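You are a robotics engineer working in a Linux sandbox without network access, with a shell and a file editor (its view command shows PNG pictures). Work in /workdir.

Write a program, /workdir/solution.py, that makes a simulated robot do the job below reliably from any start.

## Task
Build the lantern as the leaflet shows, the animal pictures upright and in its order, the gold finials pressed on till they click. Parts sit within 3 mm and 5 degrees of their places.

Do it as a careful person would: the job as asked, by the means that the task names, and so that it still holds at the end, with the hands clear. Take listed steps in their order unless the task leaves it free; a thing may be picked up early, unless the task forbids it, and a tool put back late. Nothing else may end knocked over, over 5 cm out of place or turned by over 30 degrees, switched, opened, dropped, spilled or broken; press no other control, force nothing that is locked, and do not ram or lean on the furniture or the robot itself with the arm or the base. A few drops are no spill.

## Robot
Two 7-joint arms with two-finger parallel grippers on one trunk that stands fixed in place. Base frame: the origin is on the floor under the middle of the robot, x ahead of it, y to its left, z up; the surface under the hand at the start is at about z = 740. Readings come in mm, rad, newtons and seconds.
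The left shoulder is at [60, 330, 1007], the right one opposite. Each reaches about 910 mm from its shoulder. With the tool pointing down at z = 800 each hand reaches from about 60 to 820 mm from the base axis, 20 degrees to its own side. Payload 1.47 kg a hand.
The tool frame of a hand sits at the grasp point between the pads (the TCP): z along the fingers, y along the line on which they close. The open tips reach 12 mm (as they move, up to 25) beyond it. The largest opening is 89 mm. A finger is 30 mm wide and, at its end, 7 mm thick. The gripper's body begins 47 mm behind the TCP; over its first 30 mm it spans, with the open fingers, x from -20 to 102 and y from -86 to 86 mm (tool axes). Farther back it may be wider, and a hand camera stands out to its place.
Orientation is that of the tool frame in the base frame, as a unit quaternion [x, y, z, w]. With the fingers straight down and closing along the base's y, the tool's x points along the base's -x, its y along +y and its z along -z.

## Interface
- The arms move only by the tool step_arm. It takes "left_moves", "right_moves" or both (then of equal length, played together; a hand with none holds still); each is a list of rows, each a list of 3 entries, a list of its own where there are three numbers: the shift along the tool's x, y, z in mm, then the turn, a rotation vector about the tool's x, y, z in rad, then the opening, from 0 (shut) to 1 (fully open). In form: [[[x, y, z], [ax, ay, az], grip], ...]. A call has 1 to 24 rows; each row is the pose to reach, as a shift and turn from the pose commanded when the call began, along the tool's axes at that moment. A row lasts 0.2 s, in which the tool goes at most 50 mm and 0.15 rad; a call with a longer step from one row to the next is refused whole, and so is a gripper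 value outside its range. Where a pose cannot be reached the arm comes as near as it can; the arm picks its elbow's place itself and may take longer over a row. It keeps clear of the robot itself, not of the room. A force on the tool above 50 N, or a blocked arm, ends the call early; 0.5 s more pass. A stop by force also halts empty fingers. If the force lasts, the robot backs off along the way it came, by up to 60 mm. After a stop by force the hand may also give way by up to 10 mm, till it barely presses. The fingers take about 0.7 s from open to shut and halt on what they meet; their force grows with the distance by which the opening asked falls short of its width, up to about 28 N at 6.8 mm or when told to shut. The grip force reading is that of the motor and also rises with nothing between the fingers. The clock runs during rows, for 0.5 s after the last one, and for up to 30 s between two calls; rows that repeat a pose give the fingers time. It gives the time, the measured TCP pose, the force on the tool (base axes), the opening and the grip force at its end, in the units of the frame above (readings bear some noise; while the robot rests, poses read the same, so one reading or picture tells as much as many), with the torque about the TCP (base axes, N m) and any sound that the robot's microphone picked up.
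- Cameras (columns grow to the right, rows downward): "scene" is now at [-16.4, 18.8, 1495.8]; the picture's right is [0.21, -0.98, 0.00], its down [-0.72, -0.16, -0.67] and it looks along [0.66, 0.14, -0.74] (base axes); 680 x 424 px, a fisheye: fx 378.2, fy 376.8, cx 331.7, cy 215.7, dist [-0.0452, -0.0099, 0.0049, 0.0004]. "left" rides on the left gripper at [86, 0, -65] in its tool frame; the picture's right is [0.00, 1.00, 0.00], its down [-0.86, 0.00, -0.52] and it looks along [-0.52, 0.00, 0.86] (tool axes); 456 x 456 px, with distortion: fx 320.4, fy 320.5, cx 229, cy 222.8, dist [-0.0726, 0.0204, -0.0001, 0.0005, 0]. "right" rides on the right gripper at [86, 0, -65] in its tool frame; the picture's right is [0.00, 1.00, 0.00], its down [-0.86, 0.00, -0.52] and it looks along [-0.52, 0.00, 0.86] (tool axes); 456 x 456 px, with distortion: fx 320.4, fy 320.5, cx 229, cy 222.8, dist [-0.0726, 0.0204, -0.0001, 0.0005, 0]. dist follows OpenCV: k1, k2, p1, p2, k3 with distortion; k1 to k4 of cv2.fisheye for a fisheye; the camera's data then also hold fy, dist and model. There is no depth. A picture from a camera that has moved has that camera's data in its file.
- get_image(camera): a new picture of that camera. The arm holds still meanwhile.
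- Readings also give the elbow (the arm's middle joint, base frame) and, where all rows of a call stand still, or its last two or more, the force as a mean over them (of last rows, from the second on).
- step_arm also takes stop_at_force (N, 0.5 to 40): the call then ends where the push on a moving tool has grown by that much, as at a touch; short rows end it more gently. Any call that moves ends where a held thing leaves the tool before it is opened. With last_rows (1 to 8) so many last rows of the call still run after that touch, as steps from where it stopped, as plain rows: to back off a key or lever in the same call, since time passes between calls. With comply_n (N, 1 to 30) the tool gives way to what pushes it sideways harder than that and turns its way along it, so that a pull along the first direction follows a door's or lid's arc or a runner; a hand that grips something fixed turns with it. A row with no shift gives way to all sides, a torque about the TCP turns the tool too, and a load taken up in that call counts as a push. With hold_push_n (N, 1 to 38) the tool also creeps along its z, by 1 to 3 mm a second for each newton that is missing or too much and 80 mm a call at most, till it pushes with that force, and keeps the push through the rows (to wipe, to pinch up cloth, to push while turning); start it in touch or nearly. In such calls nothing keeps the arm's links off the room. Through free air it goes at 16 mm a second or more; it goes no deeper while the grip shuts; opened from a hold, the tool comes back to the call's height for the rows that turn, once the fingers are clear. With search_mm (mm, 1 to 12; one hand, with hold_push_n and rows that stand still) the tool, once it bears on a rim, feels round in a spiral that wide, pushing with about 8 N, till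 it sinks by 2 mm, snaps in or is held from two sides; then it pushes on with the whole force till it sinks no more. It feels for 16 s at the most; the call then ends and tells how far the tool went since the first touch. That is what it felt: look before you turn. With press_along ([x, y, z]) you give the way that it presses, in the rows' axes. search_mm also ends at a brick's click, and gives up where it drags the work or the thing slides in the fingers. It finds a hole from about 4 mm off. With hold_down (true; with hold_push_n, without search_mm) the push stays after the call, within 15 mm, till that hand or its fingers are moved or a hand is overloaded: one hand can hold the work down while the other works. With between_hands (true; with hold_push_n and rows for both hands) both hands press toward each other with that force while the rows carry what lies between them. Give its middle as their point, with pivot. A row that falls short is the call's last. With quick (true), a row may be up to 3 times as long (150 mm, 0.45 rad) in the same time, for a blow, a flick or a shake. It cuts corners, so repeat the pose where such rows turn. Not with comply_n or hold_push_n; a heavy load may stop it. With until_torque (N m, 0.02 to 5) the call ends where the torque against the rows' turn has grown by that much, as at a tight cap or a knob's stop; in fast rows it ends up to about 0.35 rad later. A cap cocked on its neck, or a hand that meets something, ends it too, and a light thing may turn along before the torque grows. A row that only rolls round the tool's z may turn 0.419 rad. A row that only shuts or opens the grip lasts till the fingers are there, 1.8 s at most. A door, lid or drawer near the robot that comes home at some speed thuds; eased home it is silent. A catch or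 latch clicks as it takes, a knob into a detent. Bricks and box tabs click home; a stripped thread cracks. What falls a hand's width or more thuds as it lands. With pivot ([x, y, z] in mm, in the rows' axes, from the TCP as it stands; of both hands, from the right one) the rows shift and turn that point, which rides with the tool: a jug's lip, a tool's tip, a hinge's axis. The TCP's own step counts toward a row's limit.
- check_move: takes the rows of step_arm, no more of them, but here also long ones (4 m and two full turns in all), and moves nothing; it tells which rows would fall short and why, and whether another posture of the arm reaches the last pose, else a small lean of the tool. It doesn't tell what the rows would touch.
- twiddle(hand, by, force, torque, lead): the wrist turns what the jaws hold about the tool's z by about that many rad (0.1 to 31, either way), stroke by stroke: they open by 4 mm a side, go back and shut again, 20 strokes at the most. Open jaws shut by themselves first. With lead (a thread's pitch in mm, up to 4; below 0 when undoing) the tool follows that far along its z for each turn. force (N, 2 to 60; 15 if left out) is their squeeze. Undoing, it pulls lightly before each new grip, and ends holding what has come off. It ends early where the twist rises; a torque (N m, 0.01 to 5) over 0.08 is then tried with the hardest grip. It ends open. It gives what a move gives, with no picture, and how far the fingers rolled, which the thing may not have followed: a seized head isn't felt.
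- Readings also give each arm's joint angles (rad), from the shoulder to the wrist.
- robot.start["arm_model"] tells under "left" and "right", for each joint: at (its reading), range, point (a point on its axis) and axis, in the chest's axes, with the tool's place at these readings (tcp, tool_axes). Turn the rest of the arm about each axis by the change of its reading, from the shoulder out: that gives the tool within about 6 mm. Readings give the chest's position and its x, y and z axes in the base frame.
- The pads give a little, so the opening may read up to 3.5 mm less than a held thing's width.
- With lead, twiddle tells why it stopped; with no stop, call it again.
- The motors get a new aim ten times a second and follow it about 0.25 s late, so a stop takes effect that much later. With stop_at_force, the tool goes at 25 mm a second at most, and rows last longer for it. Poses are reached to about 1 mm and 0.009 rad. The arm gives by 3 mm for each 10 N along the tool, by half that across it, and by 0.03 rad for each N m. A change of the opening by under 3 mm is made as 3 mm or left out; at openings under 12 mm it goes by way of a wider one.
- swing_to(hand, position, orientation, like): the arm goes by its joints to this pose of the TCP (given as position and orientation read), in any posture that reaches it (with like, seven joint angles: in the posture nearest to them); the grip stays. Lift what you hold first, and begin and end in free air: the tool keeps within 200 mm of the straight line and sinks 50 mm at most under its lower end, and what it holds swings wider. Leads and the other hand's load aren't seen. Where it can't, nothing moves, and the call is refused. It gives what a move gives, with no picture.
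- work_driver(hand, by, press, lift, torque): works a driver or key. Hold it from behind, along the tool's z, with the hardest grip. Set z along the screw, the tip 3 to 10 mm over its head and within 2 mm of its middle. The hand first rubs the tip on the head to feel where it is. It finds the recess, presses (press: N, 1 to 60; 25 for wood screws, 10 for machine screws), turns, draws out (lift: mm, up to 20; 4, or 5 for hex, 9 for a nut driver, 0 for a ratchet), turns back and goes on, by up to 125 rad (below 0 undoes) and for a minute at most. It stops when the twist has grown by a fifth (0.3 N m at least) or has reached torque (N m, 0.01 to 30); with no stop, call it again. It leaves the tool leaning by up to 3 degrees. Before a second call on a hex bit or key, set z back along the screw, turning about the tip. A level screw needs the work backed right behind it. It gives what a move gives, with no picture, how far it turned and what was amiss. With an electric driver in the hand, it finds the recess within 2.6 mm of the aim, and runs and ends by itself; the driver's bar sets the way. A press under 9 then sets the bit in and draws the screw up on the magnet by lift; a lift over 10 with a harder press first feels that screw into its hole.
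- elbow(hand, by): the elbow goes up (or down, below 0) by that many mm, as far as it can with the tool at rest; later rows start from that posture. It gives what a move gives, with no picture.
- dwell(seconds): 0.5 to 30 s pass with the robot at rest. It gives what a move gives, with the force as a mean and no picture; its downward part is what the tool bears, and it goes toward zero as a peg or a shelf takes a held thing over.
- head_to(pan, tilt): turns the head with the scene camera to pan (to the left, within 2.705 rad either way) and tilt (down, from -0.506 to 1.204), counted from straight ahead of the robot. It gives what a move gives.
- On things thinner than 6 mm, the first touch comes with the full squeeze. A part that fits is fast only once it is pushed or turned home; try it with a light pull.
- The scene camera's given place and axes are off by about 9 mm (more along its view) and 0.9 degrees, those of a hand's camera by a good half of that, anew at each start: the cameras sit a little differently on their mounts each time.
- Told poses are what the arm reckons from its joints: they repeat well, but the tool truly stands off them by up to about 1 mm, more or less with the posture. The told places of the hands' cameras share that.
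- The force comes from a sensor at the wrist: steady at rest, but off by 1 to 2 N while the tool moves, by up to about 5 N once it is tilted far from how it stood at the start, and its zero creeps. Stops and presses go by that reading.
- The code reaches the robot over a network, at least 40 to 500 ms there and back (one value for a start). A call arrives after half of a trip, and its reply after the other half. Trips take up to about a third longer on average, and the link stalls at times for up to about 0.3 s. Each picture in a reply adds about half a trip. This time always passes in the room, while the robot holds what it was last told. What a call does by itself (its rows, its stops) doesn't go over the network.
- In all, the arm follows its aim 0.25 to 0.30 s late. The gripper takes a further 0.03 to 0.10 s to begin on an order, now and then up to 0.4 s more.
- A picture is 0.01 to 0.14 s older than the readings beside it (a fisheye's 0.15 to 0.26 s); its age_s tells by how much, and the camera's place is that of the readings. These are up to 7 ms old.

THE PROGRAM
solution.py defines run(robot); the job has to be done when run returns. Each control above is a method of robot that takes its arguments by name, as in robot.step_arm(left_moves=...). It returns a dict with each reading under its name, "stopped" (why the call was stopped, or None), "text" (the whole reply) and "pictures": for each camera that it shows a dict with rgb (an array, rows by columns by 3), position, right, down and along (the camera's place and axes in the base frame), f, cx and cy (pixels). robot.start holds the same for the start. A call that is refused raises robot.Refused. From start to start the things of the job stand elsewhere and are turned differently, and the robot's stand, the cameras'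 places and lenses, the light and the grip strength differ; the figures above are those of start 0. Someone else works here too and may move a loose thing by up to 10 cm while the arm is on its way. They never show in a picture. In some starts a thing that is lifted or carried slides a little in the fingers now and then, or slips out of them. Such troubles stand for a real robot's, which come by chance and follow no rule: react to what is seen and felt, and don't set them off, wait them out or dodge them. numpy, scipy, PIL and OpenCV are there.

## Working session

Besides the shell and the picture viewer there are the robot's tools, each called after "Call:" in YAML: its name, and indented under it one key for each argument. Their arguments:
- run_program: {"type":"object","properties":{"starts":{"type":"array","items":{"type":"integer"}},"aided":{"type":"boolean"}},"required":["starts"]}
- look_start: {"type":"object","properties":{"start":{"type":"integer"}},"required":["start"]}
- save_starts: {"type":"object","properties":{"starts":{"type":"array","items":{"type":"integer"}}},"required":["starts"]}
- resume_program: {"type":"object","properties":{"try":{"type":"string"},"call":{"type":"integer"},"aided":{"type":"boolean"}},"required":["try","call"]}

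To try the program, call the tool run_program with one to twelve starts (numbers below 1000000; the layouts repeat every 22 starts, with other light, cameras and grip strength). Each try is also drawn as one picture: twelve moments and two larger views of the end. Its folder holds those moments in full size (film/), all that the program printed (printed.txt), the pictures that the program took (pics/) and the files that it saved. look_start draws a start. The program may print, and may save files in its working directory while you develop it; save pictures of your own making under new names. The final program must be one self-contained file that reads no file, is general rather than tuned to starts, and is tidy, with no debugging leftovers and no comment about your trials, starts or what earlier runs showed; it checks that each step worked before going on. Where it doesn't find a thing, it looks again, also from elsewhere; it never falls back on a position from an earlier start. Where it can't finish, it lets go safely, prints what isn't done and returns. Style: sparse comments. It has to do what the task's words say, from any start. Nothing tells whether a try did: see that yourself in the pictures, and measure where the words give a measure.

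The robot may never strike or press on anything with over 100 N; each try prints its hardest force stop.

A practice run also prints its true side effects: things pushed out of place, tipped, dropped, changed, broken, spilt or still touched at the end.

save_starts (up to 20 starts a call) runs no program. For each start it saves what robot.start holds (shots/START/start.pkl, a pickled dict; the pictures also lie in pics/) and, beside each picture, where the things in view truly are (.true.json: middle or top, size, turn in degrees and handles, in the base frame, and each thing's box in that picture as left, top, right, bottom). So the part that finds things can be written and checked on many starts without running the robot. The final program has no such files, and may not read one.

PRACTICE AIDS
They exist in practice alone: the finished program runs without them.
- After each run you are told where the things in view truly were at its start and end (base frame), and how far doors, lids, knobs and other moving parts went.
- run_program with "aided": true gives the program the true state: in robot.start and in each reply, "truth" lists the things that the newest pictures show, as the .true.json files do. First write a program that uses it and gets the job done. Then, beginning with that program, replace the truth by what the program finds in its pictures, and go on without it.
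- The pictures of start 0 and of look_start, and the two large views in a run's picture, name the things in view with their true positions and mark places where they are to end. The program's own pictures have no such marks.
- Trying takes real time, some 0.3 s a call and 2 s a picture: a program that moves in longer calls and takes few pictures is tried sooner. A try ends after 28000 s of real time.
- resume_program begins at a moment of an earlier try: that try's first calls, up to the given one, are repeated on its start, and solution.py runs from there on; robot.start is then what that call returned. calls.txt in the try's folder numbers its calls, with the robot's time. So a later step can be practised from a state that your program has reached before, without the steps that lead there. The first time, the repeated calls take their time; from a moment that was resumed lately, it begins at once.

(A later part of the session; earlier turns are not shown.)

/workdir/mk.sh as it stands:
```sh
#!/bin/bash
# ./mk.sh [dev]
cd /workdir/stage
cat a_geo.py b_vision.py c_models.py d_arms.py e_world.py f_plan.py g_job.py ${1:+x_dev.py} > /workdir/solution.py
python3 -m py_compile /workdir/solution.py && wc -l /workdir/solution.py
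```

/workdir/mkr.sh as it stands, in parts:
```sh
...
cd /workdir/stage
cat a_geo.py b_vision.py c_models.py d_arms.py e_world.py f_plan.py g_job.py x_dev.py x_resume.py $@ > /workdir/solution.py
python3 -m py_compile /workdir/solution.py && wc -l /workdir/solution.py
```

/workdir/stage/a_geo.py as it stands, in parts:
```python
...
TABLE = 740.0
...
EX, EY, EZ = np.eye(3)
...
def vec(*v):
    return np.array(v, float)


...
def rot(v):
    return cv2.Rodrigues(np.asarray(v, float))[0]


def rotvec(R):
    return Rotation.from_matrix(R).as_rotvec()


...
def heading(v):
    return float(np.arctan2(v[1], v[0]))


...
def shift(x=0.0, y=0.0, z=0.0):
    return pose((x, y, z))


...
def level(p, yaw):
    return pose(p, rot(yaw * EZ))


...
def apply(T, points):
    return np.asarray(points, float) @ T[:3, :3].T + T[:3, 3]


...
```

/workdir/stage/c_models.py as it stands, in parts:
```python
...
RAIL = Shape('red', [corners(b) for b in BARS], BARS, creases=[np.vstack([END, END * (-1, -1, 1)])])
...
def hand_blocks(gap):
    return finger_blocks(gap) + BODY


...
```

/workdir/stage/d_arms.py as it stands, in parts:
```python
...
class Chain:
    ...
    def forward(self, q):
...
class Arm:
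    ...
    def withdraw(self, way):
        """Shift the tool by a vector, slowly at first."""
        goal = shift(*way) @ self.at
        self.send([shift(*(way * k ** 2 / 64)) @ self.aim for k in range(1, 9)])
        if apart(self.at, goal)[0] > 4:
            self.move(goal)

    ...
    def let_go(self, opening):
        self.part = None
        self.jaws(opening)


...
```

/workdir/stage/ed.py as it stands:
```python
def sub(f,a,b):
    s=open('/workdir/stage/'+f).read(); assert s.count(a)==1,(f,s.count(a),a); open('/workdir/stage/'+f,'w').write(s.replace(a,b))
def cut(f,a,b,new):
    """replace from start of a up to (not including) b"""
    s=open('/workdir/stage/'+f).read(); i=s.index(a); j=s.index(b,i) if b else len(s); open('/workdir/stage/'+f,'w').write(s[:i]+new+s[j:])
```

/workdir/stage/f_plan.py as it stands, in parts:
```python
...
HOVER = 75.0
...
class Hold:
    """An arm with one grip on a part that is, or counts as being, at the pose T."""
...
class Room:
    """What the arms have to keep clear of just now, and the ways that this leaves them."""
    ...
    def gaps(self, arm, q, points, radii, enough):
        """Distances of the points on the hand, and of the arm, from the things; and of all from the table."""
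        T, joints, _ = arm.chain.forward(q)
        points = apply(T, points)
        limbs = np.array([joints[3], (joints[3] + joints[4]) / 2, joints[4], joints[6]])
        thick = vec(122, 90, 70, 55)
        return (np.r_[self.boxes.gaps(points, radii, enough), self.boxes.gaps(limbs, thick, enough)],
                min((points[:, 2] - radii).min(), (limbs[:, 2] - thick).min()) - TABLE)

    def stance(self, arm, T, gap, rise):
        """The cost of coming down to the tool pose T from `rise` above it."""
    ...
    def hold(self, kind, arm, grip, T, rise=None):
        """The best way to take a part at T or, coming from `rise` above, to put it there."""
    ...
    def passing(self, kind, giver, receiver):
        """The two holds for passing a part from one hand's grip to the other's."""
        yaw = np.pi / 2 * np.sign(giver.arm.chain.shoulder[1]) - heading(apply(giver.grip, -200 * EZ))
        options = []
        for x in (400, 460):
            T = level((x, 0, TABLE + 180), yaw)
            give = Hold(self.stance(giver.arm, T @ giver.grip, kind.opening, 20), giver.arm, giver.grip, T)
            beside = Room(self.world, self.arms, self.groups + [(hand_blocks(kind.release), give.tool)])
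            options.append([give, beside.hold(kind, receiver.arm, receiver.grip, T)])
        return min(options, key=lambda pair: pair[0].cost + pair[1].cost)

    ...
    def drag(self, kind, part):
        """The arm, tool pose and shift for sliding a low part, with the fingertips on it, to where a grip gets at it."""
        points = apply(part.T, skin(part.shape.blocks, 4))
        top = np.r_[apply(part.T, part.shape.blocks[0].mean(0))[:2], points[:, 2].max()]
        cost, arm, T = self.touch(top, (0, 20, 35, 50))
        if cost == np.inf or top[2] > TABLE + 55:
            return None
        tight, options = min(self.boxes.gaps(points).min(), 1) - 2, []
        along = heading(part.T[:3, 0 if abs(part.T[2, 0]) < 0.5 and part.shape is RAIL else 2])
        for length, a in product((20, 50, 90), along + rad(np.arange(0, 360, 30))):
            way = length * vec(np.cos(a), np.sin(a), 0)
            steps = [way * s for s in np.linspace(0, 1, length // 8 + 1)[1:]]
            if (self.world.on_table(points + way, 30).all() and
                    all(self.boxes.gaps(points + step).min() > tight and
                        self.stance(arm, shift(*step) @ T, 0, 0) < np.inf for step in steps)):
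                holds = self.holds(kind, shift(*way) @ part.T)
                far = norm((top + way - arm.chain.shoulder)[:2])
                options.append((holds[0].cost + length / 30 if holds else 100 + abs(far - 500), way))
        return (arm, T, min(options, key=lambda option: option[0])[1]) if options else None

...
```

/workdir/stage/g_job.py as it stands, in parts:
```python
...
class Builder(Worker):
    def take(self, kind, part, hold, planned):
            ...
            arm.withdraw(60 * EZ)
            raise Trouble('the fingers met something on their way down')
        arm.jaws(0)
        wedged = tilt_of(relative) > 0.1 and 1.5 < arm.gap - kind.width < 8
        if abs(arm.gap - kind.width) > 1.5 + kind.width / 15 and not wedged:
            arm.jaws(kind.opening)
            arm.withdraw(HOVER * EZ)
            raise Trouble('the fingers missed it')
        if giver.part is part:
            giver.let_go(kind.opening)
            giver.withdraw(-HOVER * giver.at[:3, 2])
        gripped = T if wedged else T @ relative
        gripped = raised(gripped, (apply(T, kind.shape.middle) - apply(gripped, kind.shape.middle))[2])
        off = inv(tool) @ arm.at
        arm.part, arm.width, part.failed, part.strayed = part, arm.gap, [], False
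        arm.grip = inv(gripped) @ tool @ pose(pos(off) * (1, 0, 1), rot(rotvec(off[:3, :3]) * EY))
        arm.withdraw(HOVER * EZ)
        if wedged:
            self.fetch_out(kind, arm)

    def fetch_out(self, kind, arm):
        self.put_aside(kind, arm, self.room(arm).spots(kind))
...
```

View /workdir/pics/t.png

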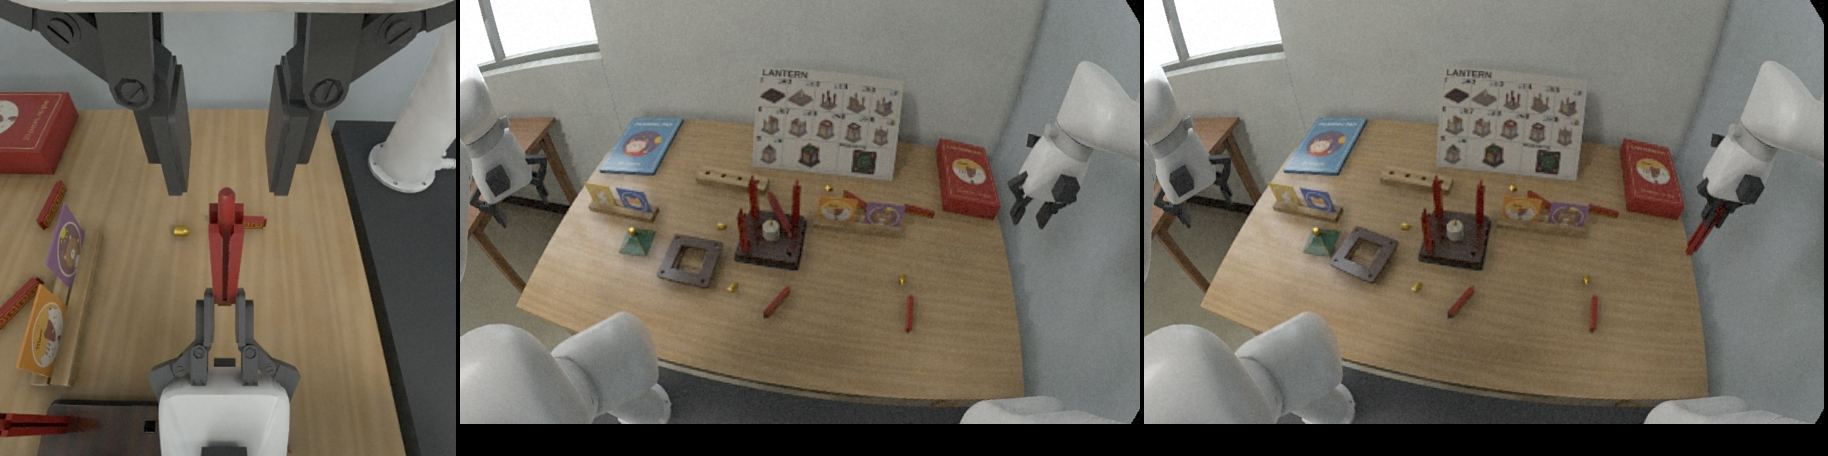

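```bash
cd /workdir && cut -c1-190 runs/056_start8812/log.txt | sed 's/stops so far: 2//' | sed -n '110,230p' | grep -v "FIT\|look"; echo; cut -c1-150 runs/057_start8815/log.txt | grep -v "swing\|step_\|MISSED\|look"
```

```text
!! stand up post [ 439.1 -220.2  749. ]
   274 step_ l 1  t517 [ 260.1  539.3 1100. ] F [0.1 0.4 0. ] g 31.5  
   275 swing r 0  t520 [ 400.1 -329.6 1100.2] F [-0.3  0.3 -0.1] g 88.8  
   276 swing l 0  t522 [ 483.3  409.1 1074.1] F [-0.1  0.2 -0.1] g 31.5  
   277 swing l 0  t524 [570.7  98.2 985.8] F [ 0.1  0.3 -0.3] g 31.5  
 REFUSED swing_to it found no way there; nothing moved
   279 step_ l 14  t529 [ 393.5 -231.6  844.7] F [ 0.1  0.4 -0.1] g 31.5  
   280 step_ l 1  t530 [ 393.6 -231.6  844.8] F [ 0.1  0.4 -0.1] g 31.5  
   281 step_ l 1  t530 [ 393.6 -231.6  844.8] F [ 0.1  0.5 -0.1] g 31.5  
   282 step_ l 1  t531 [ 393.6 -231.6  844.8] F [ 0.   0.4 -0.1] g 31.5  
!! post: the left arm fell 6 mm short
   283 swing l 0  t534 [ 554.1  275.3 1038.2] F [-0.1  0.1 -0.4] g 31.5  
   284 swing l 0  t537 [ 260.1  540.1 1100.1] F [ 0.1  0.3 -0.1] g 31.5  
   285 swing r 0  t542 [ 232.6 -363.2 1022. ] F [-0.5  0.4 -0.4] g 88.8  
 REFUSED swing_to it found no way there; nothing moved
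   287 step_ r 13  t545 [ 215.8 -328.6  991.9] F [-0.3  0.4 -0.3] g 88.8  
   288 step_ r 6  t546 [ 215.8 -328.7  991.9] F [-0.6  0.2 -0.3] g 88.8  
   289 step_ r 6  t547 [ 215.8 -328.7  991.9] F [-0.5  0.3 -0.1] g 88.8  
   290 step_ r 6  t547 [ 215.8 -328.7  991.9] F [-0.3  0.4 -0.2] g 88.8  
!! skipped a view: the right arm fell 32 mm short
   291 step_ r 4  t550 [ 215.  -328.8 1121.6] F [-0.2  0.5 -0.4] g 88.8  
   292 swing r 0  t552 [ 222.  -352.  1107.7] F [-0.4  0.3 -0.2] g 88.8  
   293 swing r 0  t554 [ 321.2 -314.7 1146.8] F [-0.3  0.4 -0.5] g 88.8  
   294 swing r 0  t556 [ 370.5 -106.6 1233.8] F [-0.1  0.3 -0.7] g 88.8  
   295 step_ r 5  t558 [ 370.  -107.2 1033.4] F [-0.4  0.3 -0.8] g 88.8  
 find post [('0.06', 358, -135)]
 find post []
 find post [('0.55', 457, -142)]
 find post [('0.54', 453, -141)]
 find post [('0.51', 451, -139)]
!! stand up post [ 439.2 -219.5  749. ]
   298 step_ r 1  t590 [ 370.  -107.  1033.7] F [-0.3  0.4 -0.6] g 32.3  
   299 swing r 0  t594 [ 389.6 -234.7  842.3] F [0.1 0.7 0. ] g 32.3  
   302 swing r 0  t596 [ 434.  -244.9  842.4] F [-0.4  0.3 -0.6] g 32.3  
   305 step_ r 3  t600 [ 433.5 -245.4  830.8] F [-0.5  0.3 -0.5] g 32.3  
   306 step_ r 13 5 t603 [ 433.4 -244.9  767.2] F [-0.4  0.5 -0.2] g 32.3  
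   307 step_ r 1  t604 [ 433.4 -244.9  767.3] F [-0.3  0.3 -0.2] g 18.1  
   308 step_ r 8  t607 [ 433.3 -244.8  842.5] F [-0.5  0.4 -1. ] g 18.1  
   309 swing r 0  t610 [314.5   8.6 812.5] F [-0.3  0.4 -0.6] g 18.1  
   310 step_ r 4  t612 [315.    7.5 808.5] F [-0.5  0.5 -1. ] g 18.1  
   311 step_ r 24 3.5 t618 [315.2   8.5 778. ] F [-0.3  0.5 -0.6] g 18.1  
   312 step_ r 16 3.5 t621 [315.8   8.  766.9] F [-0.2  0.7 -0.2] g 18.1 STOP 
 LOWER post from 36 short -0.4 off [0.6 0.2]
   313 step_ r 1  t622 [315.8   8.  766.9] F [-0.3  0.8 -0.2] g 29.2  
   314 step_ r 8  t624 [315.2   8.4 843. ] F [-0.3  0.6 -0.2] g 29.2  
!! post: it had to be fetched out to get a better grip
!! stand up post [341.   8. 749.]
   315 swing r 0  t628 [ 400.  -329.3 1100.1] F [-0.4  0.3 -0.5] g 29.2  
   316 swing l 0  t631 [ 440.3  326.9 1012.4] F [ 0.   0.4 -0.1] g 31.5  
   317 swing l 0  t633 [358.7   9.  902.4] F [-0.1  0.3 -0.3] g 31.5  
   318 step_ l 2  t635 [358.6   8.5 841.8] F [-0.1  0.3 -0.2] g 31.5  
   321 step_ l 2  t638 [354.8   7.  831.5] F [ 0.1  0.1 -0.2] g 31.5  
   322 step_ l 13 5 t641 [355.4   7.7 766.8] F [ 0.   0.4 -0.1] g 31.5  
   323 step_ l 1  t642 [355.4   7.6 767. ] F [ 0.   0.4 -0.1] g 18.1  
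   324 step_ l 8  t644 [356.9   7.3 842. ] F [ 0.   0.3 -0.5] g 18.1  
   325 swing l 0  t646 [294.5  34.6 852.2] F [ 0.2  0.5 -0.7] g 18.1  
   326 swing l 0  t648 [400.8  18.3 981.7] F [ 0.   0.5 -0.7] g 18.1  
   327 swing r 0  t650 [ 401.2   -0.9 1176.2] F [-0.4  0.7 -0.2] g 29.2  
   328 step_ r 2  t652 [ 400.3    0.2 1117.2] F [-0.3  0.7 -0.6] g 29.2  
   329 step_ r 1  t653 [ 400.3    0.2 1117.1] F [-0.3  0.6 -0.4] g 31.9  
   332 step_ r 3  t656 [ 401.4   -0.7 1102.8] F [-0.3  0.5 -0.2] g 31.9  
   333 step_ r 13 5 t659 [ 401.3   -1.2 1039.4] F [-0.2  0.4 -0.1] g 31.9  
   334 step_ r 1  t660 [ 400.9   -1.2 1039.4] F [-0.4  0.2 -0.3] g 18.5  
   335 step_ l 1  t661 [400.1  18.4 981.5] F [ 0.2  0.3 -0.6] g 31.9  
   336 step_ l 8  t664 [399.9  93.2 983.1] F [ 0.1  0.4 -0.5] g 31.9  
   337 step_ r 8  t666 [ 400.7   -1.5 1113.5] F [-0.3  0.7 -0.7] g 18.5  
PLAN post [401.  -1.] -> [488.  97.] ['r8:0.0', 'r8:0.0'] 0s call 337 real 452
   338 swing l 0  t668 [ 381.5  284.2 1016.1] F [ 0.1  0.4 -0.5] g 31.9  
   339 swing l 0  t670 [ 259.6  540.4 1100.3] F [ 0.1  0.5 -0.3] g 31.9  
   340 swing r 0  t673 [488.   97.1 975.2] F [-0.5  0.6 -0.5] g 18.5  
   341 step_ r 2  t674 [488.4  97.8 915.4] F [-0.4  0.4 -0.9] g 18.5  
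 LANTERN 0.92 389 [0.7 0.6 0. ] -0.05 deg -> [540.7 149.5] -0.17
   344 step_ r 4  t677 [488.1  97.4 911.5] F [-0.3  0.7 -0.6] g 18.5  
   345 step_ r 24 3.5 t682 [488.3  97.8 886.6] F [-0.6  0.5 -0.4] g 18.5 STOP 
 LOWER post from 34 short 13.9 off [-0.4 -0.1]
   346 step_ r 19 8 t686 [488.3  97.6 872.6] F [-0.5  0.5 -0.1] g 18.1 STOP 
   347 step_ r 1  t687 [488.3  97.6 872.5] F [-0.3  0.7 -0.5] g 29.2  
   348 step_ r 8  t689 [488.6  97.6 947.5] F [-0.2  0.7 -0.9] g 29.2  
 LANTERN 0.88 436 [ 0.  -0.3 -0. ] -0.10 deg -> [540.7 149.3] -0.27
STOPPED EARLY
   351 step_ r 2  t692 [ 487.9   97.2 1006.9] F [-0.3  0.8 -0.6] g 29.2  
   352 swing r 0  t694 [ 502.7 -145.4 1084.4] F [-0.3  0.9 -0.4] g 29.2  
   353 swing r 0  t696 [ 400.8 -329.2 1099.6] F [-0.2  0.5 -0.5] g 29.2  
!! not built in: 1 x rabbit, 1 x dog, 1 x cat, 1 x bear, 4 x rail, 1 x frame, 4 x finial, 1 x roof
END real 484 calls 353

RESTORE 052_start8815:50 0.0
PLAN bear [590. 153.] -> [590. 152.] ['r13:0.0', 'r13:4.2'] 0s call 286 real 0
 LANTERN 0.92 267 [0.4 0.4 0.2] -0.20 deg -> [590.4 100.6] -0.10
 LOWER bear from 157 short 144.5 off [ 0.9 -0.3]
 LOWER bear from 145 short 144.8 off [0.8 1.2]
 LOWER bear from 145 short 144.5 off [0.2 0.6]
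 LOWER bear from 144 short 144.4 off [1.7 0.6]
 LOWER bear from 144 short 144.7 off [0.7 0.4]
 LOWER bear from 145 short 144.4 off [0.3 0.2]
!! bear: it does not go in
 FIT remeasure bear 0.98 319 moved [ 3.   2.3 -7.7] deg [ 0.1 -6.6  0.1] 
PLAN bear [426.   6.] -> [590. 153.] ['r13:0.0', 'r13:0.9'] 0s call 312 real 92
 LANTERN 0.87 254 [-0.6 -0.5  0.2] 0.15 deg -> [589.8 100.1] 0.05
 LOWER bear from 156 short 5.8 off [-0.9  0.8]
 LANTERN 0.78 343 [ 0.5 -0.   0.5] -0.16 deg -> [590.3 100. ] -0.11
 FIT shows bear 0.71 89 moved [ 0.   0.2 -0. ] deg [-0.1  0.   0.1] 
 PRESS bear left height 0.0 clicks 0
 LANTERN 0.89 286 [ 0.3 -0.5  0.5] 0.08 deg -> [590.6  99.5] -0.03
STOPPED EARLY
!! not built in: 4 x rail, 1 x frame, 4 x finial, 1 x roof
END real 185 calls 343
```

```bash
cd /workdir/stage && cat > e1.py <<'EOF'
from ed import *
sub('f_plan.py','''        """Distances of the points on the hand, and of the arm, from the things; and of all from the table."""
        T, joints, _ = arm.chain.forward(q)
        points = apply(T, points)
        limbs = np.array([joints[3], (joints[3] + joints[4]) / 2, joints[4], joints[6]])
        thick = vec(122, 90, 70, 55)
        return (np.r_[self.boxes.gaps(points, radii, enough), self.boxes.gaps(limbs, thick, enough)],
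                min((points[:, 2] - radii).min(), (limbs[:, 2] - thick).min()) - TABLE)
''','''        """Distances of the arm and of the points on its hand from the things; and of those points from the table."""
        T, joints, _ = arm.chain.forward(q)
        points = apply(T, points)
        limbs = np.array([joints[3], (joints[3] + joints[4]) / 2, joints[4], joints[6], apply(T, -240 * EZ)])
        thick = vec(122, 90, 70, 55, 60)
        return (np.r_[self.boxes.gaps(points, radii, enough), self.boxes.gaps(limbs, thick, enough),
                      (limbs[:, 2] - thick).min() - TABLE], (points[:, 2] - radii).min() - TABLE)
''')
sub('f_plan.py','''        for x in (400, 460):
            T = level((x, 0, TABLE + 180), yaw)
            give = Hold(self.stance(giver.arm, T @ giver.grip, kind.opening, 20), giver.arm, giver.grip, T)
            beside = Room(self.world, self.arms, self.groups + [(hand_blocks(kind.release), give.tool)])
            options.append([give, beside.hold(kind, receiver.arm, receiver.grip, T)])
''','''        for x, z in product((400, 460), (180,) if kind.thin else (180, 240)):
            give = Hold(0.0, giver.arm, giver.grip, level((x, 0, TABLE + z), yaw))
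            give.cost = max(self.stance(giver.arm, give.tool @ shift(z=-back), kind.opening, 20) for back in (0, HOVER))
            beside = Room(self.world, self.arms, self.groups + [(hand_blocks(kind.release), give.tool)])
            options.append([give, beside.hold(kind, receiver.arm, receiver.grip, give.T)])
''')
sub('f_plan.py','product((20, 50, 90), along','product((20, 50, 90, 140), along')
sub('f_plan.py','holds[0].cost + length / 30','holds[0].cost + length / 50')
sub('f_plan.py','along = heading(part.T[:3, 0 if abs(part.T[2, 0]) < 0.5 and part.shape is RAIL else 2])','along = heading(part.T[:3, 0 if part.shape is RAIL else 2])')
sub('g_job.py','''        if giver.part is part:
            giver.let_go(kind.opening)
            giver.withdraw(-HOVER * giver.at[:3, 2])
        gripped''','''        gripped''')
sub('g_job.py','''rot(rotvec(off[:3, :3]) * EY))
        arm.withdraw(HOVER * EZ)
''','''rot(rotvec(off[:3, :3]) * EY))
        if giver.part is part:
            giver.let_go(kind.opening)
            giver.withdraw(-HOVER * giver.at[:3, 2])
        arm.withdraw(HOVER * EZ)
''')
EOF
PYTHONPATH=. python3 e1.py; cat t33.py; cat t8.py | head -60
```

```text
exec(open('/workdir/stage/t8.py').read().split("if __name__")[0])
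_aside=Room.aside
def aside(s,arm,hover,gap):
    r=_aside(s,arm,hover,gap)
    inward = np.sign(hover[:3, 1] @ (arm.chain.shoulder - pos(hover)))
    if not r: OUT.append('noaside')
    else:
        d=(inv(hover)@r[0])[:3,3]; up=r[0][2,3]-(hover@shift(y=d[1]))[2,3]
        if d[1]*inward<0 or up>1: OUT.append('aside%+d,%d(%.1f)'%(np.sign(d[1]*inward),up,s.stance(arm,hover@shift(y=45*inward),gap,0)))
    return r
Room.aside=aside
if __name__=='__main__':
    from multiprocessing import Pool
    cv2.setNumThreads(1)
    for o in Pool(2).imap(one,[int(a) for a in sys.argv[1:]] or range(22)): builtins.print(o,flush=True)
exec(open('/workdir/stage/rp.py').read())
import time,builtins
WORLDS=pickle.load(open(glob.glob('/workdir/**/worlds.pkl',recursive=True)[0],'rb'))
OUT=[]
def print(*a): OUT.append('!!'+' '.join(map(str,a)))
def setq(a,q):
    a.q=q; 
    if a.part: a.part.T=a.at@inv(a.grip)
def send(a,poses,**o):
    q=a.q
    for T in poses:
        q=a.chain.solve(T,q)
        if q is None or abs(q[6])>3.12: raise Trouble('FAKE unreachable %s'%pos(T))
    a.at=a.aim=poses[-1]; setq(a,q); a.gap=a.opening or a.bot.w
def swing(a,T,q): a.at=a.aim=T; setq(a,q)
Arm.send=send; Arm.swing=swing
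Worker.look=lambda s,arm=None:None
Worker.locate=lambda s,k,p,v:p.T
Worker.measure_lantern=lambda s,v:s.base.T
Worker.shows=lambda s,p,v:True
Worker.seek=lambda s,k,p:None
def lower(s,arm,goal,h,f): arm.move(goal@arm.grip); return 0
Builder.lower=lower
_feel=Arm.feel
def feel(a,goal,force,step):
    if force==3: a.move(raised(goal,9)); a.bot.clicks+=1; return True
    return _feel(a,goal,force,step)
Arm.feel=feel
_plan=plan
def plan(world,arms,kind,parts,places):
    arms[0].bot.w=kind.width
    part,h=_plan(world,arms,kind,parts,places)
    d=['%s%d:%.0f'%(x.arm.name[0],([g[1] is x.grip for g in kind.grips]+[True]).index(True),x.cost+y.cost) for x,y in zip(h[::2],h[1::2])]
    if len(d)>1 or h[0].cost+h[1].cost>4.5: OUT.append(NAMES[id(kind.shape)][:3]+' '+'>'.join(d))
    return part,h
def one(i):
    t0=time.time(); OUT.clear(); s=Builder(FakeRobot()); lo,hi,th=WORLDS[i]; s.world.low,s.world.high=lo,hi
    for n,T in th: s.world.add(SHAPES[n],T)
    s.base=s.world.things[0]; s.built={s.base:np.eye(4)}; s.unexplored=[]; s.survey=lambda:None
    try: s.build()
    except Trouble as t: print('FAIL',t)
    s.leave()
    o=[x for k,x in enumerate(OUT) if (k==0 or x!=OUT[k-1]) and 'is built' not in x]
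    return '%d (%d,%d) %.0fs '%(i,*pos(s.base.T)[:2],time.time()-t0)+'|'.join(o)[:420]
if __name__=='__main__':
    from multiprocessing import Pool
    cv2.setNumThreads(1)
    for o in Pool(2).imap(one,[int(a) for a in sys.argv[1:]] or range(22)): builtins.print(o,flush=True)
```

```bash
cd /workdir && ./mk.sh dev && cp -r stage old/v9 && cd stage && (nohup python3 t8.py > /tmp/t8.out 2>&1 &) ; sleep 420; cat /tmp/t8.out
```

```text
2095 /workdir/solution.py
0 (539,198) 47s fin l1:0>l5:2|fin l4:1>r2:4|fin l9:7>l5:2
1 (540,100) 47s fin l5:6|fin l0:0>l5:2
2 (540,200) 41s bea l5:6|fin l0:1>l5:2|fin r4:1>r2:4|fin l1:4>l5:2
3 (540,99) 53s fin r5:6|fin r0:0>l5:2|fin l3:1>r2:4|fin l8:2>l5:2
4 (539,200) 57s bea r9:2>l2:1|fin l0:0>l5:2|fin l0:0>r2:4|fin l0:0>l5:2
5 (540,49) 52s fin r5:6|fin r0:0>l5:2|fin l0:0>r5:2
6 (540,150) 58s cat r5:6|bea r5:6|fin l1:0>l5:2|fin l0:0>r2:4|fin l6:1>l5:2
7 (539,149) 49s bea r5:6|fin l1:0>l5:2|fin l1:0>r2:4|fin l4:1>l5:2|fin r4:10>l5:2
8 (540,149) 52s fin l4:1>l5:2|fin r1:4>l5:2|fin l0:6>l5:2
9 (590,149) 46s !!candle: no room for the left arm|cat l9:2>r9:0>l2:1|bea r9:6>l2:1|fin r5:5|fin r0:0>l2:4|fin l9:1>l5:2
10 (540,199) 51s cat l4:5|bea r9:4>l2:1|fin r2:6|fin l0:0>l5:2|fin l6:1>l5:2
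11 (589,148) 51s cat r12:5>l11:7|bea r9:2>l2:1|fin l0:0>l2:4|fin r4:1>r2:4|fin r4:1>l5:2|fin l1:14>l5:2
12 (539,150) 53s fin l1:0>l5:2|fin r0:0>r2:4|fin r4:1>l5:2
13 (540,199) 54s bea r9:2>l2:1|fin l5:6|fin r1:0>r2:4|fin l0:0>l5:2
14 (590,149) 61s cat l9:2>r9:0>l2:1|bea r9:2>l2:1|rai l2:5|fin l0:0>l2:4|fin l0:0>r2:4
15 (590,99) 54s cat r5:6|bea r5:6|rai r2:7|fin r0:0>l2:4|fin l0:0>r2:4|fin l3:3>l5:2|fin r7:5>l5:2
```

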